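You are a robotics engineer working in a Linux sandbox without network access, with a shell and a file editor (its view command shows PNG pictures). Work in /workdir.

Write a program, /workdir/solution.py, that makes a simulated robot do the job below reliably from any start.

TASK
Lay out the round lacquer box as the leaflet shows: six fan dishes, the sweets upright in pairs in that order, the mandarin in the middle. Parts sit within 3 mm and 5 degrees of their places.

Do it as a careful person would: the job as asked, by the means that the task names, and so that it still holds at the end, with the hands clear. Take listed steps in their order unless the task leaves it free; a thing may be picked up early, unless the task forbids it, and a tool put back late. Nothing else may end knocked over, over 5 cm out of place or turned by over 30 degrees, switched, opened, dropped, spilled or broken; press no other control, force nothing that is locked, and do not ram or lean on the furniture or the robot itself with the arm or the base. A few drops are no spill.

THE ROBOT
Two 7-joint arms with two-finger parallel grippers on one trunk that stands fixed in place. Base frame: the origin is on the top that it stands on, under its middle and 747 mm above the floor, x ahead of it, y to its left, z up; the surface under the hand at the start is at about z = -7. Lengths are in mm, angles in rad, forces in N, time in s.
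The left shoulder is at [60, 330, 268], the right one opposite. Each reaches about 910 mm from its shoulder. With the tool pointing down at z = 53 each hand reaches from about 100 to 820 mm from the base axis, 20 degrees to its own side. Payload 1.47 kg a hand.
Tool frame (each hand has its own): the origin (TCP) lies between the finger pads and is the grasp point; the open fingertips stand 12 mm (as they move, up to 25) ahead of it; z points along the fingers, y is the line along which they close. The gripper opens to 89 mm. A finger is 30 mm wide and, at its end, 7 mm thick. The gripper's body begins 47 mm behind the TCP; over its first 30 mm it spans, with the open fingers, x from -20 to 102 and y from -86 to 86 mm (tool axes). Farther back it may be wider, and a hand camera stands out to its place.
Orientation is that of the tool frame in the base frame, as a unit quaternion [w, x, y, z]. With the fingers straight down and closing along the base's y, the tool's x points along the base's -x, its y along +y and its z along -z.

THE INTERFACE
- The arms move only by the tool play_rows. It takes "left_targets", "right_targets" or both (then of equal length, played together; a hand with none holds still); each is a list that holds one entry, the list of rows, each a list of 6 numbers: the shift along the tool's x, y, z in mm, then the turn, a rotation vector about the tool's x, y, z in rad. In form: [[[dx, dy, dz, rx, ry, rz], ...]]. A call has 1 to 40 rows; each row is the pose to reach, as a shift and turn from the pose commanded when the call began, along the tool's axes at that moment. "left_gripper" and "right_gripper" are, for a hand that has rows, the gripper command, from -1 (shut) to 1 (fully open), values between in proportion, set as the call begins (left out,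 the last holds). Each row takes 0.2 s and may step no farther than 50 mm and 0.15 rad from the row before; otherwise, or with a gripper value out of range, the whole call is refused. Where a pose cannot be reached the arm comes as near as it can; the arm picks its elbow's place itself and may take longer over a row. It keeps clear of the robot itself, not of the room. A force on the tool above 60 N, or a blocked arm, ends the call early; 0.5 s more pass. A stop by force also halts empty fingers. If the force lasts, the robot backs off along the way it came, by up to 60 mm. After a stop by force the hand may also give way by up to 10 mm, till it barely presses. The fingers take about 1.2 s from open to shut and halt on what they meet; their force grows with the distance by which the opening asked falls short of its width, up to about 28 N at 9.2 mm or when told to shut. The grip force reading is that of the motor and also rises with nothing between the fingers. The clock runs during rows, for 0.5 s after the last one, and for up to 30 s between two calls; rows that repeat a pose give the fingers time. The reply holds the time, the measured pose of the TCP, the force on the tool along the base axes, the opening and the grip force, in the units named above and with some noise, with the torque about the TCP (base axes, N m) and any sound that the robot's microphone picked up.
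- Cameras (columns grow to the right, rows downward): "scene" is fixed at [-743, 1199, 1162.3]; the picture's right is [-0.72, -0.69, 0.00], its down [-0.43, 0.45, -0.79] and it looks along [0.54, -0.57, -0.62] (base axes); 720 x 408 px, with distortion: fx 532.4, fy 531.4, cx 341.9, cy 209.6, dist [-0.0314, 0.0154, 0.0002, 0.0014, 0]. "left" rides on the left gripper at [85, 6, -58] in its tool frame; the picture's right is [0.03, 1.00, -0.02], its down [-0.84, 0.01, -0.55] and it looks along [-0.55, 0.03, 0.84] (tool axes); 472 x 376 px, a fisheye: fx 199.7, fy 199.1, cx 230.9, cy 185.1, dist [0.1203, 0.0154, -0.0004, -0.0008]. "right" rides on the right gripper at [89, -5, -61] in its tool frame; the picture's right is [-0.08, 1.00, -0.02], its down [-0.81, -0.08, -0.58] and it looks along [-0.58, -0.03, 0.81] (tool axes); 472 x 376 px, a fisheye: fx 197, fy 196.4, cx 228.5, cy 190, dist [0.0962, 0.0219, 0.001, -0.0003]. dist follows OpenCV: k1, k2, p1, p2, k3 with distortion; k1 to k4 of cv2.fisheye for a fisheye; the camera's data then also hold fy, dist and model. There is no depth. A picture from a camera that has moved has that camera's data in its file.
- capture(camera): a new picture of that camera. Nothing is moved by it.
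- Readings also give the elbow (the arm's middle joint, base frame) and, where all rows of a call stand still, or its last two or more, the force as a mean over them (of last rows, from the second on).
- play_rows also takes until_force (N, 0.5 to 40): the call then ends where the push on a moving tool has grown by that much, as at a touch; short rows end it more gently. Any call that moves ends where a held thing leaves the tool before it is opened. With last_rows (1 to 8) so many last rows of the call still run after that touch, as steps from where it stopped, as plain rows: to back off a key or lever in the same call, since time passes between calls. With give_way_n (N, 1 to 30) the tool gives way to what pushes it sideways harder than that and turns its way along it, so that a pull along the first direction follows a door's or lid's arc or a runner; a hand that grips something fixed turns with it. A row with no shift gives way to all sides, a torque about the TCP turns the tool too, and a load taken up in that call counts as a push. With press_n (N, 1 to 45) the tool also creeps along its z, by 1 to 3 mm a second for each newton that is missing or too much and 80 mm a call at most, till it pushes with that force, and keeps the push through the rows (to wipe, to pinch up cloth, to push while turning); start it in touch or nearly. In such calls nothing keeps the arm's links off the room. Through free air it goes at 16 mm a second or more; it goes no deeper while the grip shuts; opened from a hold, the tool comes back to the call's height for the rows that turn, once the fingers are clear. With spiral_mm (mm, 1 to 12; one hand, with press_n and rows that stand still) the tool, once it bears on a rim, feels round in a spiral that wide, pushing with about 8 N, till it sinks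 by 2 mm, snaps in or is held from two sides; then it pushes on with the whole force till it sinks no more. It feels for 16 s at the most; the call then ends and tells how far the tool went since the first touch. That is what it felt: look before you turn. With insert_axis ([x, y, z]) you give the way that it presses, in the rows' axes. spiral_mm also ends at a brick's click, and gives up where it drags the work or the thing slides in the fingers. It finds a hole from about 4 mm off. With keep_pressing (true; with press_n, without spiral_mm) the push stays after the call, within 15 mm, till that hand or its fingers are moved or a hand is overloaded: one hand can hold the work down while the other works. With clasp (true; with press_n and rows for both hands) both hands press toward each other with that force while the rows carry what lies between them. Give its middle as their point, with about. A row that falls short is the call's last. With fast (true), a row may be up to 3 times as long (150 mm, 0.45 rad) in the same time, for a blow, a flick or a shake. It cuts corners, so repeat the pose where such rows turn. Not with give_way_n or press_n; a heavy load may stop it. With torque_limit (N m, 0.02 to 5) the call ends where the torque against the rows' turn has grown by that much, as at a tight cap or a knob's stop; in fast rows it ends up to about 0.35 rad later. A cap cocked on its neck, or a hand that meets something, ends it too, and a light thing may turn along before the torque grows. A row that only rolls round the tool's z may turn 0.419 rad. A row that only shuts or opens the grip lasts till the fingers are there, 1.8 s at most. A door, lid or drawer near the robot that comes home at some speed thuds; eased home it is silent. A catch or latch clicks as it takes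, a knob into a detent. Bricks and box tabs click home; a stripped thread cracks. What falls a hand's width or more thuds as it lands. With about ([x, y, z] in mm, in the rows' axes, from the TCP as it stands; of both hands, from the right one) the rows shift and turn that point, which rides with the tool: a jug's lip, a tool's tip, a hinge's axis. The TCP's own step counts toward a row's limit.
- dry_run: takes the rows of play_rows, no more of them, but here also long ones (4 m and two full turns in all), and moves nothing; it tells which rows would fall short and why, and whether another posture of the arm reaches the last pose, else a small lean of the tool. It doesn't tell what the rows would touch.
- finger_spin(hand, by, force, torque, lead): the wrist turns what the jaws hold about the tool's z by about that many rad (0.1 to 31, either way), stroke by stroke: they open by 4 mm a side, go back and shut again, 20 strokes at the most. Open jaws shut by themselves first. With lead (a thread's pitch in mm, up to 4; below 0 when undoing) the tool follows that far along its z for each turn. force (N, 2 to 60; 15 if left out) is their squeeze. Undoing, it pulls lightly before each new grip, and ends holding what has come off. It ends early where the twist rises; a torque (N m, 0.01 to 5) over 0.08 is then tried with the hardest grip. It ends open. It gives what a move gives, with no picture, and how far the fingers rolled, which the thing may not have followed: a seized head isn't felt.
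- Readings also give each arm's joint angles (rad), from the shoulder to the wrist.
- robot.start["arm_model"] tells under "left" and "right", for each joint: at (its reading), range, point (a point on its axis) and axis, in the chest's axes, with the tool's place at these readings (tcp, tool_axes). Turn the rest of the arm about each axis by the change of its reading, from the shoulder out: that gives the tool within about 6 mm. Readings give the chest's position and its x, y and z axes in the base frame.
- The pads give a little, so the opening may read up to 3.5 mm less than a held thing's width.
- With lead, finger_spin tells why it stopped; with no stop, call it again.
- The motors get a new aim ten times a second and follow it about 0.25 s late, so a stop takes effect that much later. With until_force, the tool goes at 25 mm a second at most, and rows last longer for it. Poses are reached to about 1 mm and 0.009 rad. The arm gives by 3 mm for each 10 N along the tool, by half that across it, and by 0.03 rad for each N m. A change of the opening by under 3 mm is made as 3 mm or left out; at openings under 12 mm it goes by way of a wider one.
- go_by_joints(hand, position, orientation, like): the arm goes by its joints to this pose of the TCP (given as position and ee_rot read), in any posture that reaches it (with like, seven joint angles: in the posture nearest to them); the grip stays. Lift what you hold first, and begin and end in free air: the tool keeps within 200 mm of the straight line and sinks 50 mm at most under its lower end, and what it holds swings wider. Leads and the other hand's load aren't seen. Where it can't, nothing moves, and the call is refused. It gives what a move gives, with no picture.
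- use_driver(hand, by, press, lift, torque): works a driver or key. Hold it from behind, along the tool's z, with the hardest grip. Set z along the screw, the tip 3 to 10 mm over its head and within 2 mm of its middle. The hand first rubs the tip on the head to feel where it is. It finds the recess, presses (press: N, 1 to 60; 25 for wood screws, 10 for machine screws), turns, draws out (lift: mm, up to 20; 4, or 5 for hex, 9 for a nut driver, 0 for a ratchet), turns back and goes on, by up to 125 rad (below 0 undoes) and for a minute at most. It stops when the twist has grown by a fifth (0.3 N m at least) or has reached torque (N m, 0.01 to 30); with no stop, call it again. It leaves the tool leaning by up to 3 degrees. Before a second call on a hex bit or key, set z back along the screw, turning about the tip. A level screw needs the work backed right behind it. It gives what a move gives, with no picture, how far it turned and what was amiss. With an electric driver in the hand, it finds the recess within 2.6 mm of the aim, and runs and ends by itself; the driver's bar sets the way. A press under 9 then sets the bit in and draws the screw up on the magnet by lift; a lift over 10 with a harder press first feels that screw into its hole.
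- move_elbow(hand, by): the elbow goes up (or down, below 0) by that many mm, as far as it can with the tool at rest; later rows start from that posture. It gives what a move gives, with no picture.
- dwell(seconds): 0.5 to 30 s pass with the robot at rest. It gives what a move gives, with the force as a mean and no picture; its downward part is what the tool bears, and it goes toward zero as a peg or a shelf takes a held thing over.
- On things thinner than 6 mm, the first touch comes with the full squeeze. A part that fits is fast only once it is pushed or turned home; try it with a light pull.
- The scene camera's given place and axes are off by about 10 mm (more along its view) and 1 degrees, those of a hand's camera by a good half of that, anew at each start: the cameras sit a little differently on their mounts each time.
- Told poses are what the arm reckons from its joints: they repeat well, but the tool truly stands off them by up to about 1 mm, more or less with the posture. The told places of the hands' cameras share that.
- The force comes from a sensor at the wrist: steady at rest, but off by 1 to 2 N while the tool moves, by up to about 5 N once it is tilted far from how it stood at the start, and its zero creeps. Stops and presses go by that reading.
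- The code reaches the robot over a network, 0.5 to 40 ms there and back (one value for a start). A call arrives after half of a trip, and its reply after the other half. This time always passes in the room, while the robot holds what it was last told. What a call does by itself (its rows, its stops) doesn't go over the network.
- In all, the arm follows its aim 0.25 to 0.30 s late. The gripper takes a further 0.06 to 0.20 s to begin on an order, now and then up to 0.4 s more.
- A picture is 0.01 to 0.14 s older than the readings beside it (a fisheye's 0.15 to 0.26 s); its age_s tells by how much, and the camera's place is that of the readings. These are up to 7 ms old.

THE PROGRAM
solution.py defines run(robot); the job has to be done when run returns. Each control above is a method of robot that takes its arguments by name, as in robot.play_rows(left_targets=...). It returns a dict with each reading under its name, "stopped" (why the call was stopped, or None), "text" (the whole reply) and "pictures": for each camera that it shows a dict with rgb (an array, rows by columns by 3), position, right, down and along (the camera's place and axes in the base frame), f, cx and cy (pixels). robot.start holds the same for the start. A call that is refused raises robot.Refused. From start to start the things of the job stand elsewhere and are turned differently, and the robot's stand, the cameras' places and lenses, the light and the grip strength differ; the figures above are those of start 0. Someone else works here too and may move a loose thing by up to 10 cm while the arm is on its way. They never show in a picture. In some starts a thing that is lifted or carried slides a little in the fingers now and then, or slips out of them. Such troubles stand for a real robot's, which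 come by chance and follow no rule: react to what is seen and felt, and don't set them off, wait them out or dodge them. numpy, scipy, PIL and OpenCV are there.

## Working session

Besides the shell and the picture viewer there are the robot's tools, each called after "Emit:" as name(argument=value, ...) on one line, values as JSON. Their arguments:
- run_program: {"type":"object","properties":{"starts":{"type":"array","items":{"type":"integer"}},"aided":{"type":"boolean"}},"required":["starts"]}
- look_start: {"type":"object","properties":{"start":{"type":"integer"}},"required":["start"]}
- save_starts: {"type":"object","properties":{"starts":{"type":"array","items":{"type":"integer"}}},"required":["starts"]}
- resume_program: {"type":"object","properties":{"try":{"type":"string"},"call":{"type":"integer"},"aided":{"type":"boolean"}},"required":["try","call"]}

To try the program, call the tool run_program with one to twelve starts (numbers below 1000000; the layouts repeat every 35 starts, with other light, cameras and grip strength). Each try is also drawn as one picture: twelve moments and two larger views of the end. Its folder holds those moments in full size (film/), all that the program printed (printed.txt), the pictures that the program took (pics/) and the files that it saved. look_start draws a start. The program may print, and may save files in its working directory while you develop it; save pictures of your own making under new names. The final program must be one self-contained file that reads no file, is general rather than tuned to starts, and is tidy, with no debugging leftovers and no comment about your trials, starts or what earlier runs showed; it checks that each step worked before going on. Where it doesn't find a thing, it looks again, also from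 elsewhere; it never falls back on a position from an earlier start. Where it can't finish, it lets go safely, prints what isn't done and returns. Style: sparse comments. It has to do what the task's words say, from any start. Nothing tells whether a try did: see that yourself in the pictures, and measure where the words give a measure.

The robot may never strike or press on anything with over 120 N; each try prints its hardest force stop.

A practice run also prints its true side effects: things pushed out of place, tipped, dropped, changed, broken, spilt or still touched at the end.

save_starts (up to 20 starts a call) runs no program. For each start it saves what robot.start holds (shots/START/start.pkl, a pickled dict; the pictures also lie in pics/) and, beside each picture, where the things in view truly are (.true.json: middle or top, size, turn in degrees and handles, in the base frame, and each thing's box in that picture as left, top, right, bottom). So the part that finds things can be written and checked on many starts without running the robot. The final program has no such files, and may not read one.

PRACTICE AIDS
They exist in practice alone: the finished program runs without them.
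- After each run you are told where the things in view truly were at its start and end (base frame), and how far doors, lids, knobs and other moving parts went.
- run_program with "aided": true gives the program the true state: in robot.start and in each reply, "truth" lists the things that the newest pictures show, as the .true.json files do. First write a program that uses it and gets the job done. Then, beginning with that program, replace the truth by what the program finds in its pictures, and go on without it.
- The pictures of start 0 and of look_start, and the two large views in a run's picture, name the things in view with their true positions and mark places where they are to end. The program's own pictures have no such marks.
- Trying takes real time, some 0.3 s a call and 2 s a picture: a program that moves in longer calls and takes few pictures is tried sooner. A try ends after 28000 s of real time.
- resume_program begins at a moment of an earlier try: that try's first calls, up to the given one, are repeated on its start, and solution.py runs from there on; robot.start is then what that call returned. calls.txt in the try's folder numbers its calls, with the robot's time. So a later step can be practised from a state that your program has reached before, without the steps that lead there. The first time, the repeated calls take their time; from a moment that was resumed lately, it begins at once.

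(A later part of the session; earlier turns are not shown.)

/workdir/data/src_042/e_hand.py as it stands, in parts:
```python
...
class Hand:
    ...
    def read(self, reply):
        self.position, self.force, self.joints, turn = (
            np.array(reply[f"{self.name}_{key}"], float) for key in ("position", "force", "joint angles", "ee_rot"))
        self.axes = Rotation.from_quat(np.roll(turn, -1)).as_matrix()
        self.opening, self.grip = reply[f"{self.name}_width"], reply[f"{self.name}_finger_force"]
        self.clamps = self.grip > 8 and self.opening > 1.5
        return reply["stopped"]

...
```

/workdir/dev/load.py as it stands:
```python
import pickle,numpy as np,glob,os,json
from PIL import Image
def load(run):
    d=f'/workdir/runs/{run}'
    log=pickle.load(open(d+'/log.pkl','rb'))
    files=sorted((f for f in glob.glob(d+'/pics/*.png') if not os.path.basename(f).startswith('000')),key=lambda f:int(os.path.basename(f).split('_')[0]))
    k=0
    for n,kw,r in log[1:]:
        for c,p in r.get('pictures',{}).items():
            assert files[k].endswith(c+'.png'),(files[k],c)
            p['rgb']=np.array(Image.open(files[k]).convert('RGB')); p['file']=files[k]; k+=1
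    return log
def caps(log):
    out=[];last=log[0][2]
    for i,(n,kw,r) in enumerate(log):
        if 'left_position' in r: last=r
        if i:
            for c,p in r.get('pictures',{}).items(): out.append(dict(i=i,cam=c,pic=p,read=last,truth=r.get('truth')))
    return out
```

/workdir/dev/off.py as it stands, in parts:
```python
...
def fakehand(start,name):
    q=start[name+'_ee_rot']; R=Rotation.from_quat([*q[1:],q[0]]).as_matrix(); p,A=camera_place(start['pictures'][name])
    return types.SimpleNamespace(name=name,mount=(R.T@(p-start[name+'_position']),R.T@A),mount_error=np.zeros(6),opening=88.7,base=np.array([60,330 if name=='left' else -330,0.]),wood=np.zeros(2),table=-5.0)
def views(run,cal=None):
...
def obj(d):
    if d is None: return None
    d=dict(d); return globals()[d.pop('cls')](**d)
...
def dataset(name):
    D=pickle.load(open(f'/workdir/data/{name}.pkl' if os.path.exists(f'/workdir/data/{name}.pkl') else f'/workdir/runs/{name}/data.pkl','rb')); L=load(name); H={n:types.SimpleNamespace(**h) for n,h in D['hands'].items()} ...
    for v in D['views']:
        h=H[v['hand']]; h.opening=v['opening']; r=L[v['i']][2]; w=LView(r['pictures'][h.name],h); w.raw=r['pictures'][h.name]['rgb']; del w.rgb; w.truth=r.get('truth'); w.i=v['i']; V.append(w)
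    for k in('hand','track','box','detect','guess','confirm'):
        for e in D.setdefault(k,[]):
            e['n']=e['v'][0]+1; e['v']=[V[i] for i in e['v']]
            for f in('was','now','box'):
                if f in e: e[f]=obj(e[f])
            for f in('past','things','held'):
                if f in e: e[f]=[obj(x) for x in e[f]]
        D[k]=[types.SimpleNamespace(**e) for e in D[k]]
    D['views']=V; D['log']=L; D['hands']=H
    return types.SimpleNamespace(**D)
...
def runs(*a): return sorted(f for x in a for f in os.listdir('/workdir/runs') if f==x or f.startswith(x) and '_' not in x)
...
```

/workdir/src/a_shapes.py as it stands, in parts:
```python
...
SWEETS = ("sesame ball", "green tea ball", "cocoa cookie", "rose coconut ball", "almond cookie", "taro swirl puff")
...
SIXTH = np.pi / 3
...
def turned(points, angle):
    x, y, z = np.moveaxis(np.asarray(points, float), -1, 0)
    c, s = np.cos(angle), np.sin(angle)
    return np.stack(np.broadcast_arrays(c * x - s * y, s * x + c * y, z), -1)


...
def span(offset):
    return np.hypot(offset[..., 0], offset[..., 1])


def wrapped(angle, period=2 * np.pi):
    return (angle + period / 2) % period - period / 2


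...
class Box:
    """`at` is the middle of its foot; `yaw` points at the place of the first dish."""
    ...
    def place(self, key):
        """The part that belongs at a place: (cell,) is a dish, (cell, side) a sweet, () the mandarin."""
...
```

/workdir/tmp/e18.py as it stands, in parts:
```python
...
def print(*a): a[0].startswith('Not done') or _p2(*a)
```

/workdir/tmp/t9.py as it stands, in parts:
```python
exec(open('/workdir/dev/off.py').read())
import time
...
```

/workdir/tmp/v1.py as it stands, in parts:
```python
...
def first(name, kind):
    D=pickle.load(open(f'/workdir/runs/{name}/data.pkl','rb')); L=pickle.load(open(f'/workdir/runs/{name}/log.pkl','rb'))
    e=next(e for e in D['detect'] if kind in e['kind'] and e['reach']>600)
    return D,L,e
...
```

```bash
cd /workdir && cat > tmp/v7.py <<'E'
exec(open('/workdir/dev/off.py').read())
# per-view relative errors of placed sweets while they stand at their final true place
out=[]
for name in runs(*sys.argv[1:]):
    D=pickle.load(open(f'/workdir/runs/{name}/data.pkl','rb')); L=pickle.load(open(f'/workdir/runs/{name}/log.pkl','rb'))
    H={n:types.SimpleNamespace(**h) for n,h in D['hands'].items()}
    for n,t in enumerate(D['track']):
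        x=obj(t['now']); E=obj(t['box'])
        if x.kind in SWEETS and x.place and t['ok'] and len(t['v'])==1:
            v=D['views'][t['v'][0]]; r=L[v['i']][2]; T=r.get('truth') or []
            b=[u for u in T if 'lacquer' in u['name']]; c=[u for u in T if u['name']==x.kind and span(np.array(u['centre'])-x.at)<8]
            if not b or not c: continue
            b=b[0]; B=Box(np.r_[b['centre'][:2],0],E.yaw+wrapped(np.radians(b['yaw'])-E.yaw,SIXTH),b['size'][0]/240)
            g=B.place(x.place); h=E.place(x.place); cam=np.array(r['pictures'][v['hand']]['position'])
            out.append(dict(run=name,n=n,place=x.place,true=turned(np.r_[c[0]['centre'][:2],0]-g.at,-g.yaw)[:2],est=turned(x.at-h.at,-h.yaw)[:2],cam=turned(cam-x.at,-h.yaw),key=(*c[0]['centre'][:2],c[0]['yaw'],*b['centre'][:2],b['yaw']),hand=v['hand'],p=t['v'][0]+1))
pickle.dump(out,open('/workdir/tmp/v7.pkl','wb'))
E
python tmp/v7.py 039 042 043; cat > tmp/v8.py <<'E'
import pickle,numpy as np,collections
np.set_printoptions(precision=2,suppress=True,linewidth=190)
O=pickle.load(open('tmp/v7.pkl','rb')); G=collections.defaultdict(list)
for o in O: G[o['run'],o['place']].append(o)
for c in range(5):
    A=[];W=[];R=[]
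    for (r,p),g in G.items():
        if p[0]!=c: continue
        g=[o for o in g if o['key']==g[-1]['key']]; s=np.array([1,p[1]])
        if len(g)<3: continue
        e=np.array([o['est'] for o in g])*s; off=np.array([np.hypot(*o['cam'][:2]) for o in g]); t=g[-1]['true']*s
        A.append([*(e[-1]-t),*(e[off.argmin()]-t),*(e.mean(0)-t),*t,*e.mean(0)]); W.append(e.std(0,ddof=1))
        R+=[[*(o['cam'][:2]*s/o['cam'][2]),*(x-t)] for o,x in zip(g,e)]
    A=np.array(A);R=np.array(R); k=np.linalg.lstsq(np.c_[R[:,:2],np.ones(len(R))],R[:,2:],rcond=None)[0]
    print(c,len(A),'within',np.sqrt((np.array(W)**2).mean(0)),'sd last/top/mean/true/est',A.std(0),'mean',A.mean(0)[4:],'slope',k[0,0].round(1),k[1,1].round(1))
E
python tmp/v8.py
```

```text
0 71 within [0.49 0.52] sd last/top/mean/true/est [0.6  0.73 0.54 0.69 0.49 0.64 0.67 0.8  0.66 0.71] mean [ 0.8   0.28 -0.36 -0.39  0.44 -0.11] slope -5.2 -1.6
1 71 within [0.37 0.67] sd last/top/mean/true/est [0.66 1.12 0.59 0.87 0.59 0.79 0.74 0.98 0.64 0.54] mean [ 0.46  0.42 -0.16 -0.47  0.3  -0.05] slope -3.7 -2.5
2 72 within [0.14 0.21] sd last/top/mean/true/est [0.39 0.81 0.41 0.79 0.4  0.78 0.75 0.96 0.68 0.59] mean [ 0.07  0.26 -0.32 -0.28 -0.25 -0.02] slope 0.1 -0.2
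3 72 within [0.21 0.58] sd last/top/mean/true/est [0.42 1.   0.46 0.73 0.41 0.74 0.72 0.92 0.65 0.65] mean [ 0.45  0.13 -0.24 -0.28  0.2  -0.16] slope -2.7 -2.7
4 35 within [0.39 0.71] sd last/top/mean/true/est [0.5  0.9  0.54 0.89 0.46 0.73 0.8  0.95 0.59 0.76] mean [ 0.57  0.   -0.25 -0.24  0.32 -0.24] slope 0.0 -1.0
```

```bash
cd /workdir && for s in 107 109 115 138 133; do echo == $s; grep -B4 -A6 -E "PRINT" runs/043_start$s/notes.txt | grep -v -E " (box|grip|dry) " | sed -E 's/([0-9]{2,})\.[0-9]*/\1/g; s/  +/ /g' | cut -c1-125 | head -20; done
```

```text
== 107
99/p30 detect sesame ball (array([ 313, -350 , 0. ]), 170) unseen ['c0.97E[0.6 0.2 0.1]', 'c1.00E[-0.1 -0.7 0.1]', 't1.00[ 34
101/p30 PLAN dish left 0.38 [300 185 34 5.3 0. ] (1,) [397 -63 41 5.3 0. ] [ 0. 1. -34] 70
105/p31 track dish False 0.18 
108/p32 track dish False 0.16 
108/p32 PRINT Trying again: the dish is not where it was
118/p34 GUESS dish [301 185 0. ] ['[246 146 0.9]1.00', '[246 146 0.9]1.00']
133/p39 CONFIRM dish True [246 146 0. ] None lean0 s0.67 true (0, array([ -3.7, 0.8, -11]))
134/p39 PLAN dish left 0.26 [245 146 34 5.6 0. ] (1,) [397 -63 41 5.3 0. ] [ 0. 1. -34] 70
138/p40 track dish True 1.00 E[ 0.1 -2. 0.8] -0.2deg
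140/p40 lower 0.29 [-0.1 -0.2 -0.1] None
== 109
135/p35 MISS dish (1,) True [ 0.3 -0.5] E[-0.4 -0.8 0.4] 0.2deg
136/p35 PLAN dish left 0.37 [224 525 34 0.5 0. ] (2,) [415 233 42 2.4 0. ] [ 0. -1. -34] 70
140/p36 track dish False 0.48 E[ 5.9 15 0.5] 13deg
143/p37 track dish False 0.48 E[ 5.9 15 0.5] 13deg
143/p37 PRINT Trying again: the dish is not where it was
151/p39 track dish True 0.97 E[ 0.6 -0.9 0.5] 0.5deg
151/p39 GUESS dish [225 525 0. ] ['[219 508 2.4]1.00', '[219 508 2.5]1.00', '[219 508 2.5]1.00']
167/p44 CONFIRM dish True [219 509 0. ] None lean0 s0.81 true (0, array([ -2.6, 2. , -10]))
168/p44 PLAN dish left 0.40 [218 509 34 3.4 0. ] (2,) [415 233 42 5.6 0. ] [ 0. 1. -34] 70
172/p45 track dish True 1.00 E[-0.6 -0.4 0.5] 0.1deg
174/p45 lower 0.89 [ 0.6 -0.3 -0.4] None
== 115
163/p33 MISS dish (4,) True [0.2 0.8] E[-1. -0.4 0.5] 0.1deg
164/p33 PLAN dish left 0.76 [581 374 34 4.9 0. ] (0,) [309 27 43 4.1 0. ] [ 0. 1.2 -34] 77
169/p34 track dish True 1.00 E[-0.3 0.8 -0.2] 0.1deg
174/p34 lower 4.92 [-0.7 0.8 1.7] stopped in row 4 (left hand): 
174/p34 PRINT Trying again: the fingers met something beside the dish
184/p36 GUESS dish [583 373 0. ] ['[662 372 1.6]1.00', '[662 372 1.6]1.00']
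202/p41 CONFIRM dish True [663 371 0. ] None lean0 s0.85 true (0, array([ -3.2, -0.7, -12]))
203/p41 PLAN dish left 0.62 [662 371 34 4.9 0. ] (0,) [309 27 43 4.1 0. ] [ 0. 1.2 -34] 77
208/p42 track dish True 0.98 E[ 0.1 -0.1 -0.2] 0.2deg
211/p42 lower 0.32 [-0.1 0.6 -1. ] None
--
833/p109 track dish True 0.99 E[0.2 0.9 0.3] 0.4deg
833/p109 track almon True 0.94 1.19 0.23 
833/p109 track almon False 0.55 
833/p109 MISS almon (4, 1) False [-3.2 -0.7] 
833/p109 PRINT Trying again: the almond cookie has not arrived
841/p111 track taro True 1.00 0.84 0.68 
841/p111 GUESS almon [ 137 -224 4.4] ['[ 149 -198 4.4]0.98', '[ 105 -396 -0. ]0.90', '[207 -74 4.4]0.53', '[ 127 -370 0. ]0.5
861/p116 CONFIRM almon True [ 148 -198 4.4] None lean0 s0.66 0.24 true (0, array([ 0.1, 0.1, -0.8]))
862/p116 PLAN almon left 1.82 [ 149 -201 39 3.2 0.2] (4, 1) [224 141 48 5.2 0.2] [ 3.9 0. -34] 47
== 138
82/p22 detect sesame ball (array([ 274, -278, 0.]), 170) unseen ['c1.00E[ 0.4 -0.1 0.8]', 'c0.99E[-1.5 -0.7 0.8]', 't1.00[ 22
83/p22 PLAN dish left 0.28 [120 91 34 2.7 0. ] (4,) [232 -2.6 42 2.3 0. ] [ 0. 1.1 -34] 76
87/p23 track dish True 1.00 E[-0. -1.1 0.4] 0.6deg
90/p23 lower 4.25 [0. 0.5 1.8] stopped in row 4 (left hand): 
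90/p23 PRINT Trying again: the fingers met something beside the dish
98/p25 GUESS dish [121 92 0. ] ['[179 123 0. ]1.00', '[179 123 0. ]1.00']
117/p30 CONFIRM dish True [179 124 0. ] None lean0 s0.91 true (0, array([ 3.4, -0.2, -12 ]))
120/p30 PLAN dish left 0.33 [180 124 34 5.6 0. ] (4,) [232 -2.6 42 5.4 0. ] [ 0. -1.1 -34] 76
124/p31 track dish True 1.00 E[-0.3 -0.6 0.4] 0.7deg
126/p31 lower 0.25 [0.1 0.1 0. ] None
--
727/p92 PINCH 0.45 [0.4, 0.7, 0.6, 1.0, 0.5, 1.7]
731/p92 STOP the arm fell short [-0.5 -1.1 -0.3]
731/p92 PRINT Trying again: the arm fell short
737/p92 lower 0.30 [-0.3 -1.1 -0.1] None
742/p92 straighten [ 0.5 -0.6 -0. 2.4 -0. 1.1 0. ]
749/p94 GUESS almon [ 183 -322 4.3] ['[ 183 -324 4.3]1.00', '[ 150 -202 4.3]0.50', '[ 57 -249 -0. ]0.52', '[ 122 -377 -0. ]0.
772/p99 CONFIRM almon True [ 184 -324 4.3] None lean0 s0.55 1.39 true (0, array([ 0.4, 1.1, -0.2]))
== 133
169/p34 track dish True 1.00 E[-0.9 -0.9 -0. ] 1.0deg
173/p34 lower 0.01 [-0.1 0.1 0.1] None
176/p34 STOP stopped in row 5 (left hand): the held thing left the tool; the commanded pose is now the measured one [ 0. -0.1
181/p34 PRINT Trying again: stopped in row 5 (left hand): the held thing left the tool; the commanded pose is now the measure
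198/p36 GUESS dish [578 200 83] ['[580 200 0.4]1.00', '[580 200 0.4]1.00', '[580 200 0.4]1.00']
214/p41 CONFIRM dish True [580 200 0. ] None lean0 s0.87 true (0, array([ 3.2, -0.3, -12]))
216/p41 PLAN dish right 0.76 [239 238 34 3.4 0. ] (1,) [ 321 -176 42 3.3 0. ] [ 0. 1.1 -34] 77
221/p42 track dish True 1.00 E[-0.6 0.2 0.1] -0.0deg
223/p42 lower -1.18 [ 0.2 -0.2 -0.1] None
--
274/p48 track dish True 1.00 E[-0.2 -0.4 -0. ] 0.6deg
276/p48 lower 0.71 [-0.2 0.2 -0.2] None
279/p48 STOP stopped in row 5 (left hand): the held thing left the tool; the commanded pose is now the measured one [ 0. 0. -
284/p48 PRINT Trying again: stopped in row 5 (left hand): the held thing left the tool; the commanded pose is now the measure
299/p50 GUESS dish [470 77 83] ['[475 72 0.4]1.00', '[475 72 0.4]1.00', '[472 76 13]1.00']
315/p55 CONFIRM dish True [475 71 0. ] None lean0 s0.85 true (0, array([ -2.9, 0.4, -12]))
318/p55 PLAN dish right 2.20 [474 71 34 4.1 0. ] (5,) [ 181 -132 42 0.8 0. ] [ 0. 1.1 -34] 77
323/p56 track dish True 1.00 E[-0.4 -0.7 0.1] 0.3deg
325/p56 lower 1.62 [0.1 0.1 0. ] None
```

```bash
cd /workdir && ls && wc -l src/*.py && cat src/h_job.py
```

```text
data
dev
mk
nt
pics
runs
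sb
shots
solution.py
src
start0
tmp
   298 src/a_shapes.py
    88 src/b_view.py
   257 src/c_fit.py
   268 src/d_find.py
   202 src/e_hand.py
   177 src/f_scene.py
   398 src/g_plan.py
   534 src/h_job.py
  2222 total


FINAL_SLACK, KNOCKED = 1.9, 6.0


class Job:
    def __init__(self, robot):
        self.robot = robot
        self.troubles = Trouble, robot.Refused
        self.hands = [Hand(robot, "right"), Hand(robot, "left")]
        self.scene = Scene()
        self.planner = Planner(self.scene, self.hands)
        self.hand = self.hands[0]
        self.holding = None
        self.hints, self.box_lost = {}, False

    def use(self, hand):
        """Only one hand works at a time; the other waits out of the way."""
        if hand is not self.hand:
            self.go(self.hand.rest)
        self.hand = hand
        if hand.contorted:
            self.straighten()

    def straighten(self):
        self.go(self.hand.overhead(-0.5, 360))
        with suppress(self.robot.Refused):
            self.hand.straighten()

    def go(self, goal):
        self.hand.follow(self.planner.approach(self.hand, goal))

    def open_to(self, opening):
        """The jaws do not move by less than 3 mm, so small changes go by way of a wider opening."""
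        change = opening - self.hand.opening
        if 0.8 < change < 3 and opening < FULLY_OPEN:
            self.hand.settle_at(opening + 5)
        if not -1.5 < change < 0.8:
            self.hand.open_to(opening)

    # Looking

    def look_from(self, poses, costs, opening=FULLY_OPEN):
        """A picture from the cheapest of these poses that the hand reaches."""
        hand, refused = self.hand, []
        for _ in range(10):
            pose = poses[np.argmin(costs + self.planner.misgiving(hand, poses, refused, 3.0))]
            if hand.out_of_reach(self.planner.approach(hand, pose) + [raised(pose, 15)]) is None:
                self.go(pose)
                self.open_to(opening)
                return hand.look()
            refused.append((hand, pose, 4.0))
        raise Trouble("no viewpoint is in reach")

    def inspect(self, at, height, turn=0.0):
        """Two pictures from over a place, with the wrist rolled in between."""
        options = {hand: self.planner.viewpoints(hand, at, height, turn) for hand in self.hands}
        self.use(min(options, key=lambda hand: np.sort(options[hand][1])[:6].mean() + 0.5 * (hand is not self.hand)))
        poses, costs = options[self.hand]
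        return [self.look_from(poses, costs + weight * np.abs(np.abs(poses[:, 3] - self.hand.pose[3]) - apart))
                for apart, weight in ((0.0, 0.1), (2.0, 2.0))]

    def survey(self, turn):
        """Pictures of the whole table from high up."""
        views = []
        for hand in self.hands:
            self.use(hand)
            self.go(hand.rest)
            self.open_to(FULLY_OPEN)
            for outward, radius in ((0.1 + turn, 400), (-0.85 + turn, 400), (-1.1 + turn, 240), (1.1, 400)):
                hand.follow([hand.overhead(outward, radius)])
                views.append(hand.look())
        return views

    def calibrate(self, hand):
        """Find how the hand's camera sits by looking at the box all round, and the table's height by touch."""
        self.use(hand)
        box = self.scene.box
        views = [self.look_from(*self.planner.stands(hand, np.array([[*box.at[:2], *stand]])))
                 for stand in ((180, 2.8, 0.25), (100, 0.8, 0), (100, 2.3, 0), (100, 3.9, 0), (100, 5.5, 0), (170, 4.6, 0.3))]
        for scale in (1.0, 1.06, 0.94):
            at = find_box(views, scale)
            error, box, _ = fit_mount(views, np.zeros(6), Box(box.at if at is None else at, -np.pi / 2, scale), 6, (18, 12, 8, 4))
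            box, _ = best_fit(seek_box(views, box, box_lines(box), range(-28, 29, 4)))
            error, box, share = fit_mount(views, error, box, 6, (3, 2))
            if share > 0.7:
                break
        else:
            raise Trouble("the box could not be measured")
        hand.table = self.feel_table(box)
        hand.mount_error, box, _ = fit_mount(views, error, replace(box, at=box.at * [1, 1, 0]), 0.02, (3, 2, 2))
        self.scene.box = replace(box, yaw=wrapped(box.yaw + np.pi / 2, SIXTH) - np.pi / 2)

    def feel_table(self, box):
        """The table's height in the base frame, from a light touch on the floor of the box."""
        hand, opening = self.hand, 16.0
        reach = BOX_FLOOR * box.scale + tip_ahead(opening)
        places = [box.place(key) for key in PLACES["mandarin"] + PLACES["dish"]]
        poses = np.array([[*place.at + tip_ahead(opening) * UP, np.pi, 0] for place in places])
        for touch in poses[np.argsort(self.planner.risk(hand, poses, opening) + (np.arange(7) > 0))]:
            if hand.out_of_reach(self.planner.approach(hand, raised(touch, 70)) + [raised(touch, -6)]) is None:
                break
        else:
            return self.hands[0].table
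        self.go(raised(touch, 70))
        self.open_to(opening)
        hand.follow([raised(touch, 26)])
        if hand.lower(raised(touch, 4), 3.0) < 2:
            hand.lower(raised(touch, -6), 0.6)
        table = hand.position[2] - reach
        hand.follow([raised(touch, 70)])
        if abs(table - hand.table - box.at[2]) > 4.5:
            raise Trouble("the box was not felt where it was seen")
        return table

    def prepare(self, attempt):
        scene, views = self.scene, self.survey(0.07 * attempt)
        at = find_box(views)
        if at is None:
            raise Trouble("the box was not found")
        scene.box, scene.tray, scene.things = Box(at, -np.pi / 2, 1.0), None, []
        for hand in self.hands:
            hand.wood = wood_chroma([view for view in views if view.hand is hand], scene.box)
        scene.tray = find_tray(views, scene.box)
        scene.room = Room(views, scene.covered)
        self.hands.sort(key=lambda hand: span(at - hand.base))
        for hand in self.hands:
            self.calibrate(hand)
        for view in views:
            view.correct(view.hand.mount_error)
        self.map_table(views if span(scene.box.at - at) < 15 else self.survey(0.0))
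        scene.first_yaw, scene.first_room = scene.box.yaw, scene.room
        scene.detect(self.inspect(scene.tray.at, 240), SWEETS, scene.tray.at, 170)

    def find_box(self, turn=0.0):
        views = self.inspect(self.scene.box.at, 210, turn)
        if not self.scene.locate_box(views):
            raise Trouble("the box was lost from sight")
        self.box_lost = False
        return views

    def map_table(self, views):
        """Find the tray, the parts that stand on the table and the room around them."""
        scene = self.scene
        scene.tray = find_tray(views, scene.box) or scene.tray
        if scene.tray is None:
            raise Trouble("the tray was not found")
        for kind in ("dish", "mandarin"):
            scene.detect(views, [kind], scene.box.at, 650)
        for dish in scene.loose("dish"):
            if dish.belief < 0.8:
                scene.detect(self.inspect(dish.at, 270), ["dish"], dish.at, 30)
        scene.things = [thing for thing in scene.things if thing.kind != "dish" or thing.belief > 0.66]
        for fruit in scene.loose("mandarin"):
            if not scene.track(best_views(views, fruit.at), fruit) and not scene.track(self.inspect(fruit.at, 220), fruit):
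                scene.things.remove(fruit)
        scene.room = Room(views, scene.covered)

    def examine(self, guess, eye):
        """Look from above and from all round at what may be a missing part."""
        self.use(min(self.hands, key=lambda hand: stretch(hand, guess.at) + 0.5 * (hand is not self.hand)))
        hand, planner = self.hand, self.planner
        poses, costs = planner.viewpoints(hand, guess.at, 175, 0.0)
        views = [self.look_from(poses, costs + hand.effort(poses, hand.pose) / 8)]
        height = self.scene.floor(guess.at) + (62 if guess.kind in SWEETS else 100)
        for roll in sorted((0.8, 2.35, 3.9, 5.5), reverse=hand.pose[3] > np.pi):
            views.append(self.look_from(*planner.stands(hand, np.array([[*guess.at[:2], height, roll, 0.0]]))))
        self.scene.confirm(views, guess, eye)

    def recognise(self, views, kind, around, reach):
        """Check the known parts around a place, then examine what else is there. True if one of this kind was found."""
        scene, kinds = self.scene, [kind]
        for thing in scene.parts(around, None, min(reach, 110)):
            if not scene.track(views, thing) and not self.measure(thing, self.hand.pose, FULLY_OPEN):
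                scene.things.remove(thing)
                kinds.append(thing.kind)
        missing = len(scene.unseen([kind]))
        for sought in dict.fromkeys(kinds):
            tried = []
            for guess in scene.guesses(views, sought, around, reach):
                if scene.unseen([sought]) and len(tried) < 3 and all(span(guess.at - at) > 15 for at in tried):
                    tried.append(guess.at)
                    self.examine(guess, best_views(views, guess.at)[0].position)
        return len(scene.unseen([kind])) < missing

    def search(self, kind, attempt):
        """Look for a part where it may have got to, then in the box, on the tray and over the whole table."""
        scene, searched = self.scene, []
        for at in (*self.hints.pop(kind, ()), scene.tray.at, scene.box.at):
            at = scene.box.at if scene.in_box(at) else at
            if all(span(at - other) > 40 for other in searched):
                searched.append(at)
                views = self.find_box(attempt) if scene.in_box(at) else self.inspect(at, 220 + 5 * (attempt % 5), attempt)
                if self.recognise(views, kind, at, 170):
                    return
        views = self.survey(0.07 * (attempt % 4))
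        self.map_table(views)
        if scene.unseen([kind]) and self.recognise(views, kind, scene.box.at, 700):
            scene.room = Room(views, scene.covered)

    def lose(self, thing, *places):
        """Forget a part, so that it is looked for and examined at these places."""
        self.scene.things.remove(thing)
        self.hints[thing.kind] = places

    def follow_box(self, views, held=()):
        if not self.scene.track_box(views, held):
            self.box_lost = True
            raise Trouble("the box is not where it was")

    def measure(self, thing, near, opening):
        """Measure a part and its neighbours from straight above, with the hand near a pose. False if it is gone."""
        scene, hand, views = self.scene, self.hand, []
        poses, costs = self.planner.viewpoints(hand, thing.at, 175, hand.yaw(near))
        for wish in (hand.effort(poses, near) / 8, 2 * np.abs(np.abs(poses[:, 3] - near[3]) - 1.6)):
            views.append(self.look_from(poses, costs + wish, opening))
            if scene.in_box(thing.at):
                self.follow_box(views, [thing])
            for other in sorted(scene.parts(thing.at, thing, 65), key=lambda other: other.kind != "dish"):
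                scene.track(views, other)
            if scene.track(views, thing):
                return True
        return False

    # Moving things

    def choose(self, moves):
        """The cheapest of the moves that the arm can make."""
        planner, refused = self.planner, []
        for _ in range(min(len(moves), 16)):
            move = min(moves, key=lambda m: m.cost + np.sum(planner.misgiving(m.hand, np.array([m.pick, m.put]), refused)))
            moves.remove(move)
            self.use(move.hand)
            short = move.hand.out_of_reach(planner.whole_way(move))
            if short is None:
                planner.failed += refused
                return move
            refused.append((move.hand, move.end_near(short), 4.0))
        planner.failed, planner.cramp_limit = planner.failed + refused if refused else [], CRAMPED
        self.straighten()
        raise Trouble("no grasp is in reach")

    def close_in(self, thing, near, opening):
        if not self.measure(thing, near, opening):
            self.lose(thing, thing.at)
            raise Trouble(f"the {thing.kind} is not where it was")

    def reach_down(self, move, pose, opening):
        """Bring the fingers down beside a part."""
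        self.go(raised(pose, 35))
        self.open_to(opening)
        if self.hand.lower(pose, 2.0) > (3.5 if move.is_push else 2.5):
            self.lose(move.thing, move.thing.at)
            raise Trouble(f"the fingers met something beside the {move.thing.kind}")

    def take(self, move):
        """Look at the part and grip it. False if the move has to be planned anew."""
        hand, thing, grasp, was = move.hand, move.thing, move.grasp, replace(move.thing)
        self.close_in(thing, move.pick, move.opening)
        yaw = hand.yaw(move.pick) + thing.yaw - was.yaw
        (pick,), (opening,), (cost,) = self.planner.picks(hand, thing, grasp, np.array([yaw]))
        if span(thing.at - was.at) > 8 or abs(pick[3] - move.pick[3]) > 0.2 or cost > move.cost + 2:
            return False
        self.reach_down(move, pick, opening)
        if thing.kind in SWEETS:
            tight = hand.pinch(grasp.tight)
            grasp = replace(move.rolled or grasp, tight=tight, loose=max(grasp.loose, tight + 3.1))
        else:
            hand.settle_at(grasp.tight)
        aside = turned(pick[:3] + hand.table * UP - hand.position, -yaw) * [1, 0, 1]
        self.holding = replace(move, pick=pick, grasp=replace(grasp, offset=grasp.offset + aside))
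        if not -7 < hand.opening - grasp.width < 3 or thing.kind == "dish" and not hand.clamps:
            raise Trouble(f"the {thing.kind} is not squarely in the fingers")
        return True

    def carry(self, move):
        """Bring the part over its target. Returns the move as it now has to end."""
        planner, hand, thing, grasp, target = self.planner, move.hand, move.thing, move.grasp, move.target
        hand.follow(planner.carry_route(hand, thing, grasp, hand.pose, move.put), 30.0)
        if target.place is not None:
            self.follow_box([hand.look()], [grasp.held(thing, hand.pose[:3], hand.yaw(hand.pose))])
            target = self.scene.target(target.place)
        puts, costs = planner.puts(hand, thing, grasp, target)
        put = puts[np.argmin(costs + 10 * (puts[:, 3] - move.put[3]) ** 2)]
        hand.follow([at_height(put, hand.pose[2])], 15.0)
        return replace(move, target=target, put=put)

    def seat(self, move, asides, slack):
        """Lower a part till it bears, trying a little aside where it or a finger catches on an edge."""
        hand = self.hand
        above = hand.lower(raised(move.put, 16), 3.0) + 16
        for aside in [[0, 0]] + asides if above < 24 else []:
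            goal = move.put + np.r_[turned(np.r_[aside, 0], move.target.yaw), 0, 0]
            if any(aside):
                hand.follow([raised(hand.pose, 3), raised(goal, above + 3)], 5.0)
            above = hand.lower(raised(goal, -2), 1.2) - 2
            if move.thing.kind == "dish" and not hand.clamps:
                raise Trouble("the dish has slipped out")
            if above < slack:
                return
        raise Trouble(f"the {move.thing.kind} does not go into its place")

    def release_in_dish(self, grasp, scale):
        """Open far enough to free a sweet, but not so far that the dish hangs on the backs of the fingers."""
        hand, room = self.hand, (DISH_OUTER - DISH_INNER - 2 * DISH_WALL) * scale - 2 * PLATE_THICK - 1.1
        for _ in range(3):
            hand.settle_at(grasp.loose)
            if grasp.width < hand.opening < room:
                return
            hand.settle_at(min(grasp.tight, hand.opening - 3))
        hand.settle_at(grasp.loose)

    def set_down(self, move):
        """Lower the part and let it go. False if it may have slipped out before that."""
        hand, thing, grasp, place = move.hand, move.thing, move.grasp, move.target.place
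        if not place:
            self.seat(move, [], 24 if thing.tipped else 10)
        elif thing.kind == "dish":
            self.seat(move, [[0, 1.3], [0, -1.3], [1.2, 0], [-1.2, 0]], 3.5)
        else:
            self.seat(move, [[-0.9, -0.9 * place[1]], [0.9, -0.9 * place[1]]], 4.5)
        if thing.kind in SWEETS:
            hand.move(at_height(hand.pose, hand.position[2] - hand.table + 1.3), 2.0)
        was_held = hand.feels_load()
        if place and thing.kind in SWEETS:
            self.release_in_dish(grasp, thing.scale)
        else:
            hand.settle_at(grasp.loose + 1)
        self.holding, left = None, grasp.held(thing, hand.pose[:3], hand.yaw(hand.pose))
        thing.at, thing.yaw, thing.place = np.r_[left.at[:2], move.target.at[2]], left.yaw, place
        self.withdraw()
        return was_held

    def withdraw(self):
        hand, pose = self.hand, self.hand.pose
        hand.move(raised(pose, 14), 4.0)
        hand.follow([raised(pose, HOVER)])

    def transfer(self, move):
        thing = move.thing
        if self.take(move):
            origin, was_astray = thing.at, self.scene.astray(thing)
            was_held = self.set_down(self.carry(self.holding))
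            if not was_astray and not self.measure(thing, self.hand.pose, self.hand.opening):
                self.lose(thing, origin, thing.at)
                raise Trouble(f"the {thing.kind} has not arrived")
            if was_astray and not was_held:
                self.lose(thing, origin, thing.at)
            elif was_astray or not was_held:
                self.lose(thing, thing.at, origin)

    def push(self, move):
        hand, sweet, was = move.hand, move.thing, move.thing.at
        self.close_in(sweet, move.pick, move.opening)
        target = self.scene.target(sweet.place) if sweet.place else move.target
        start, end, rest = self.planner.push_poses(hand, sweet, move.grasp, target, hand.yaw(move.pick))
        if span(sweet.at - was) < 3 and rest < span(sweet.at - target.at) - 0.2:
            self.reach_down(move, start, move.opening)
            if hand.move(end, 1.2):
                hand.move(end, 1.2)
            hand.move(raised(hand.between(end, start, 1.5 / span(end - start))[0], 12), 4.0)
            hand.follow([raised(end, HOVER)])
            sweet.at = move.grasp.held(sweet, end[:3], hand.yaw(end)).at
            if sweet.tipped:
                self.lose(sweet, sweet.at)
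            else:
                self.close_in(sweet, move.pick, move.opening)

    def turn_box(self, move):
        """Turn the box on the spot by one of its dishes, and ease that dish back to the middle of its play."""
        scene, hand, dish, turn = self.scene, move.hand, move.thing, move.target.yaw - move.thing.yaw
        if not self.take(move):
            return
        grasp, self.holding, self.box_lost = self.holding.grasp, None, True
        try:
            for pose in self.planner.arc(hand, dish, grasp, turn)[1:]:
                stopped = hand.move(pose, 15.0)
                scene.move_box(replace(scene.box, yaw=scene.box.yaw + wrapped(hand.yaw(hand.pose) + grasp.turn - dish.yaw)))
                if stopped or not hand.clamps:
                    raise Trouble("the box does not turn with its dish")
            self.follow_box([hand.look()], [dish])
            hand.move(at_height(grasp.poses(hand, dish.at, dish.yaw - grasp.turn), hand.pose[2]), 2.0)
        finally:
            hand.settle_at(grasp.loose + 1)
        self.withdraw()
        self.find_box()
        self.close_in(dish, self.hand.pose, FULLY_OPEN)

    def miss(self, key):
        """How far the part at a place is off, in mm; a dish's turn counts 3 mm to 5 degrees."""
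        thing, target = self.scene.placed(key), self.scene.target(key)
        turn = np.degrees(abs(wrapped(thing.yaw - target.yaw))) if thing.kind == "dish" else 0
        return max(span(thing.at - target.at), 0.6 * turn)

    def let_go(self):
        """Put whatever may be held back where it came from, or else down, and draw the hand up."""
        hand, move, self.holding = self.hand, self.holding, None
        if move:
            places = move.thing.at, hand.pose[:3]
            self.lose(move.thing, *(places if hand.feels_load() else places[::-1]))
            if hand.clamps or move.thing.kind != "dish":
                with suppress(*self.troubles):
                    if span(hand.pose - move.pick) > 3:
                        hand.follow(self.planner.carry_route(hand, move.thing, move.grasp, hand.pose, move.pick), 30.0)
                hand.lower(at_height(hand.pose, move.pick[2]), 1.5)
            hand.settle_at(max(move.grasp.loose, hand.opening + 3))
        above = hand.to_polar(at_height(hand.pose, max(hand.pose[2], 90)))
        for outward in (0, 15, 40, 80, -40):
            if not hand.move(hand.from_polar(above + [outward, 0, 0, 0, 0]), 15.0):
                break

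    def wrong(self, kind, slack):
        """The places that need work. Each correction of a part makes the next one less worth while."""
        tolerance = max(slack, 2.2 if kind == "dish" else 1.6 if kind == "mandarin" else 1.2)
        return [key for key in PLACES[kind] if not self.scene.placed(key)
                or self.miss(key) > tolerance + 0.35 * self.scene.placed(key).corrections]

    def needed_turn(self, kind, keys):
        """Places right beside an arm's column are turned away from it; the box goes back before the mandarin."""
        scene, planner = self.scene, self.planner
        if scene.placed(()):
            return 0.0
        if kind == "mandarin":
            back = np.clip(wrapped(scene.first_yaw - scene.box.yaw), -2.6, 2.6)
            return back if abs(back) > 0.2 else 0.0
        if planner.cramp(scene.target(keys[0]).at) < planner.cramp_limit:
            return 0.0
        return planner.handy_turn(keys[:1] + [key for key in sum(PLACES.values(), []) if not scene.placed(key)])

    def make(self, moves):
        """Make the best of some moves; one that fails is less likely to be chosen again."""
        move = self.choose(moves)
        try:
            (self.transfer if not move.is_push else self.turn_box if move.thing.kind == "dish" else self.push)(move)
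        except self.troubles:
            self.planner.failed.append((move.hand, move.end_near(move.hand.pose), 3.0))
            raise
        return move

    def rescue(self, thing):
        moves = self.planner.rescues(thing)
        if moves:
            move = self.make(moves)
            self.planner.failed.append((move.hand, move.pick, 1.5))
        else:
            self.lose(thing, thing.at)

    def advance(self, kind, keys, attempt):
        """One move towards having parts of this kind at these places."""
        scene, planner = self.scene, self.planner
        askew = next((scene.placed(key) for key in keys if scene.placed(key)), None)
        if not askew and not scene.loose(kind):
            return self.search(kind, attempt)
        keys = [askew.place] if askew else [key for key in keys if planner.cramp(scene.target(key).at) < planner.cramp_limit] or keys
        turn, targets = self.needed_turn(kind, keys), [scene.target(key) for key in keys]
        moves = turn and (planner.box_turns(turn) or planner.box_turns(turn / 2))
        if askew and not moves:
            askew.corrections += 1
            moves = kind in SWEETS and planner.pushes(askew, targets[0])
            if not moves and kind in SWEETS and self.miss(askew.place) < 2.7:
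                return self.measure(askew, self.hand.pose, self.hand.opening)
        return self.make(moves or planner.plan([askew] if askew else scene.loose(kind), targets))

    def step(self, kind, slack, attempt):
        """See to whatever has been lost, has fallen or has been knocked aside, or else go on with this kind."""
        scene, kinds = self.scene, list(PLACES)
        self.hints = {lost: places for lost, places in self.hints.items() if scene.unseen([lost])}
        strays = [thing for thing in scene.things if scene.astray(thing)]
        knocked = [earlier for earlier in kinds[:kinds.index(kind)] if self.wrong(earlier, KNOCKED)]
        if self.box_lost:
            self.find_box(attempt)
        elif self.hints:
            self.search(next(iter(self.hints)), attempt)
        elif strays:
            self.rescue(max(strays, key=lambda thing: thing.at[2]))
        elif knocked:
            self.advance(knocked[0], self.wrong(knocked[0], KNOCKED), attempt)
        else:
            self.advance(kind, self.wrong(kind, slack), attempt)

    def succeeds(self, action, *arguments):
        try:
            action(*arguments)
            return True
        except self.troubles as trouble:
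            print(f"Trying again: {trouble}")
            self.let_go()
            return False

    def fill(self, kind, slack=0.0):
        """Work until all places of this kind hold their part."""
        for attempt in range(30 + 3 * len(PLACES[kind])):
            if self.wrong(kind, slack):
                self.succeeds(self.step, kind, slack, attempt)
        if not all(map(self.scene.placed, PLACES[kind])):
            raise Trouble(f"a {kind} could not be placed")

    def review(self):
        """Look closely at every part in the box. True if all are in their places."""
        scene = self.scene
        self.succeeds(self.find_box)
        for thing in sorted(scene.things, key=lambda thing: bearing(thing.at - scene.box.at)):
            thing.corrections = 0
            if thing.kind != "dish" and not self.box_lost:
                self.succeeds(self.close_in, thing, self.hand.pose, FULLY_OPEN)
        return not self.box_lost and not any(self.wrong(kind, FINAL_SLACK) for kind in PLACES)

    def lay_out(self):
        for hand in self.hands:
            hand.follow([at_height(hand.pose, HIGH), hand.rest])
        if not any(self.succeeds(self.prepare, attempt) for attempt in range(5)):
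            raise Trouble("the set was not found")
        for kind in PLACES:
            self.fill(kind)
        for _ in range(3):
            if self.review():
                break
            for kind in PLACES:
                self.fill(kind, FINAL_SLACK)


def run(robot):
    job = Job(robot)
    try:
        job.lay_out()
    except job.troubles as trouble:
        print(f"Giving up: {trouble}")
    with suppress(*job.troubles):
        job.let_go()
        job.go(job.hand.rest)
    for kind, keys in PLACES.items():
        wrong = [key for key in keys if not job.scene.placed(key) or job.miss(key) > 3]
        if wrong:
            print(f"Not done: {kind}, {len(wrong)} of {len(keys)} not in place")
```

```bash
cd /workdir && cat src/f_scene.py
```

```text
class Scene:
    """What is known of the table: the box, the parts of the set, and the room around them."""

    def __init__(self):
        self.box = self.tray = self.room = self.first_yaw = self.first_room = None
        self.white = np.array([-0.15, 0.2])
        self.things = []

    def placed(self, key):
        return next((thing for thing in self.things if thing.place == key), None)

    def loose(self, kind):
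        return [thing for thing in self.things if thing.kind == kind and thing.place is None]

    def dishes_in_box(self):
        return [thing for thing in self.things if thing.kind == "dish" and thing.place is not None]

    def unseen(self, kinds):
        """One entry for each part of these kinds whose whereabouts are not known."""
        known = [thing.kind for thing in self.things]
        return [kind for kind in kinds for _ in range(len(PLACES[kind]) - known.count(kind))]

    def parts(self, near, without=None, reach=190):
        return [thing for thing in self.things if thing is not without and span(thing.at - near) < reach]

    def bodies(self, near, without=None, reach=190):
        return [body for body in (self.box, self.tray) if body] + self.parts(near, without, reach)

    def tray_gap(self, points):
        return self.tray.level_gap(points) if self.tray else np.full(points.shape[:-1], 999.0)

    def set_gap(self, points, without=None):
        """Level distance from the box and the parts."""
        gap = span(points - self.box.at) - BOX_RADIUS * self.box.scale
        for thing in self.things:
            if thing is not without:
                gap = np.minimum(gap, thing.distance(points * [1, 1, 0] + (thing.at[2] + 2) * UP))
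        return gap

    def covered(self, points, margin=0.0):
        return np.min([self.set_gap(points), self.tray_gap(points), stand_gap(points * [1, 1, 0])], 0) < margin

    def in_box(self, at):
        return span(at - self.box.at) < BOX_RADIUS * self.box.scale

    def astray(self, thing):
        """Whether a part has to go to a free spot before it can be put in its place."""
        off_limits = self.tray_gap(thing.at) > 0 if thing.kind in SWEETS else self.in_box(thing.at)
        return thing.place is None and (off_limits or thing.tipped or thing.at[2] > self.floor(thing.at) + 1)

    def floor(self, at):
        """The height at which a round thing stands at this place."""
        height = TRAY_FLOOR if self.tray_gap(at) < 0 else 0.0
        if self.in_box(at):
            height = BOX_FLOOR + DISH_FLOOR * (span(at - self.box.at) > DISH_INNER * self.box.scale)
        return height * self.box.scale

    def target(self, key):
        """A part in its place. A sweet's place lies halfway between what the box and its dish say."""
        target = self.box.place(key)
        dish = self.placed(key[:1]) if len(key) == 2 else None
        if dish:
            cell = self.box.place(key[:1])
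            by_dish = dish.at + turned(target.at - cell.at, dish.yaw - cell.yaw)
            target.at[:2] = (target.at + by_dish)[:2] / 2
        return target

    def move_box(self, box):
        for thing in self.things:
            if self.in_box(thing.at):
                thing.at = box.at + turned(thing.at - self.box.at, box.yaw - self.box.yaw)
                thing.yaw += box.yaw - self.box.yaw
        self.box = box

    def track_box(self, views, held=()):
        """Fit the box anew; False if it is not about where it was."""
        dishes = [dish for dish in self.dishes_in_box() if dish.place not in [thing.place for thing in held]]
        lines, past = box_lines(self.box, dishes), self.parts(self.box.at) + list(held)
        box, share = fit_box(views, self.box, lines, past)
        if share < 0.85:
            box, share = best_fit([(box, share + 0.02)] + seek_box(views, self.box, lines, (-6, -3, 0, 3, 6), past))
        if share > 0.6:
            self.move_box(box)
        return share > 0.6

    def locate_box(self, views):
        """Fit the box, also if it has been moved; its cells keep their numbers."""
        lines, fits = box_lines(self.box, self.dishes_in_box()), []
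        for at in box_spots(views, self.box, lines):
            fits += seek_box(views, replace(self.box, at=at), lines, range(-24, 25, 4))
        box, share = best_fit(fits)
        if share > 0.5:
            self.move_box(box)
        return self.track_box(views)

    def track(self, views, thing):
        """Fit a part anew; False if it is not about where it was."""
        past = self.bodies(thing.at, thing, 130)
        if thing.tipped:
            return True
        if thing.kind == "dish":
            fitted, share = fit_dish(views, thing, past, (3, 2) if thing.place else (8, 5, 3, 2.5))
            found = share > 0.65
        else:
            fitted, share = fit_round(views, thing, past)
            least = MANDARIN_CONTRAST if thing.shape is MANDARIN else SWEET_CONTRAST
            found = share > 0.58 and contrast(views, fitted) > least and colour_misfit(views, fitted, self.white) < 6
        if found:
            thing.at, thing.yaw = fitted.at, fitted.yaw
        return found

    def in_rolling_range(self, points):
        """Whether a sweet can have got to these places; what stood there from the first is something else."""
        distance = np.minimum(span(points - self.box.at) - BOX_RADIUS, self.tray_gap(points))
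        return (distance < 220) & (self.first_room.gap(points * [1, 1, 0]) > 0)

    def vacancy(self, kind, around, reach):
        """A test for the places around here at which there may be a further part of this kind."""
        known = [thing.at for thing in self.things if kind == "dish" or thing.kind != "dish"]

        def vacant(points):
            apart = np.min([span(points - at) for at in known] + [stand_gap(points + 20 * UP) + 15], 0)
            free = (span(points - around) < reach + 10) & (apart > 18)
            return free & (self.in_rolling_range(points) if kind in SWEETS else self.room.gap(points + 140 * UP) > 0)
        return vacant

    def detect(self, views, kinds, around, reach):
        """Forget the loose parts of these kinds around a place, and find those that stand there afresh."""
        self.things = [thing for thing in self.things if thing.kind not in kinds or self.in_box(thing.at) or span(thing.at - around) > reach]
        scale, missing, vacant = self.box.scale, self.unseen(kinds), self.vacancy(kinds[0], around, reach)
        if "dish" in missing:
            self.things += find_dishes(views, scale, self.covered, vacant)[:len(missing)]
        elif missing:
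            spots = find_rounds(views, missing, scale, around, reach + 40, self.floor, vacant)
            if len(missing) > 6 and len(spots) > 6:
                self.white = np.median([colours_of(views, fits[0])[1, :2] for fits in spots[:10]], 0)
            self.things += name_rounds(views, spots, self.white)

    def guesses(self, views, kind, around, reach):
        """What may be a missing part of this kind, however it lies; best first."""
        if kind == "dish":
            known = [thing for thing in self.things if thing.kind == kind]
            fits = [fit_dish(best_views(views, spot.at), spot, fallen=True) for spot in rim_spots(views, self.box.scale, around, reach, known)]
            return [dish for dish, share in sorted(fits, key=lambda fit: -fit[1]) if share > 0.65]
        spots = find_rounds(views, [kind], self.box.scale, around, reach + 40, self.floor, self.vacancy(kind, around, reach), 0.2)
        costs = {thing: unlikeness(views, thing, self.white) for thing, in spots}
        return sorted((thing for thing in costs if costs[thing] < 7), key=costs.get)

    def confirm(self, views, guess, eye):
        """Fit a guess at any height on the line of sight to it, and keep it if it is what it seemed."""
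        past, sight = self.bodies(guess.at, None, 130), (eye - guess.middle) / (eye - guess.middle)[2]
        guesses = [guess] + [replace(guess, at=guess.at + (height - guess.at[2]) * sight, up=UP) for height in range(0, 46, 5)]
        if guess.kind == "dish":
            thing, share = lie_of_dish(views, guesses[:8:2])
            if share > 0.6 and all(np.linalg.norm(thing.at - other.at) > 12 for other in self.things if other.kind == "dish"):
                self.adopt(thing, min(self.floor(thing.at), BOX_FLOOR * thing.scale), 0 if thing.tipped else 2.5)
            return
        thing, share = lie_of_round(views, guesses, past)
        floor, room = self.floor(thing.at), nearest_gap(past, thing.middle[None])[0]
        if share > 0.42 and room > 7 and thing.at[2] > floor - 3 and colour_misfit(views[:1], thing, self.white) < 4:
            if thing.shape is BALL:
                thing = lie_of_ball(views, thing, past, thing.at[2] - floor - 1.3 * self.in_box(thing.at))
            elif thing.shape is COOKIE:
                thing = lie_of_cookie(views, thing, past, floor)
            self.adopt(thing, floor, 5.0)

    def adopt(self, thing, floor, doubt):
        """Take a part into the scene: on the floor if it is within doubt of that, and in a free place if it is near one."""
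        if thing.lowest < floor + doubt:
            thing.at[2] += floor - thing.lowest
            misses = {key: span(self.target(key).at - thing.at) for key in PLACES[thing.kind] if not self.placed(key)}
            thing.place = min((key for key in misses if misses[key] < 28 and not thing.tipped), key=misses.get, default=None)
        self.things.append(thing)
```

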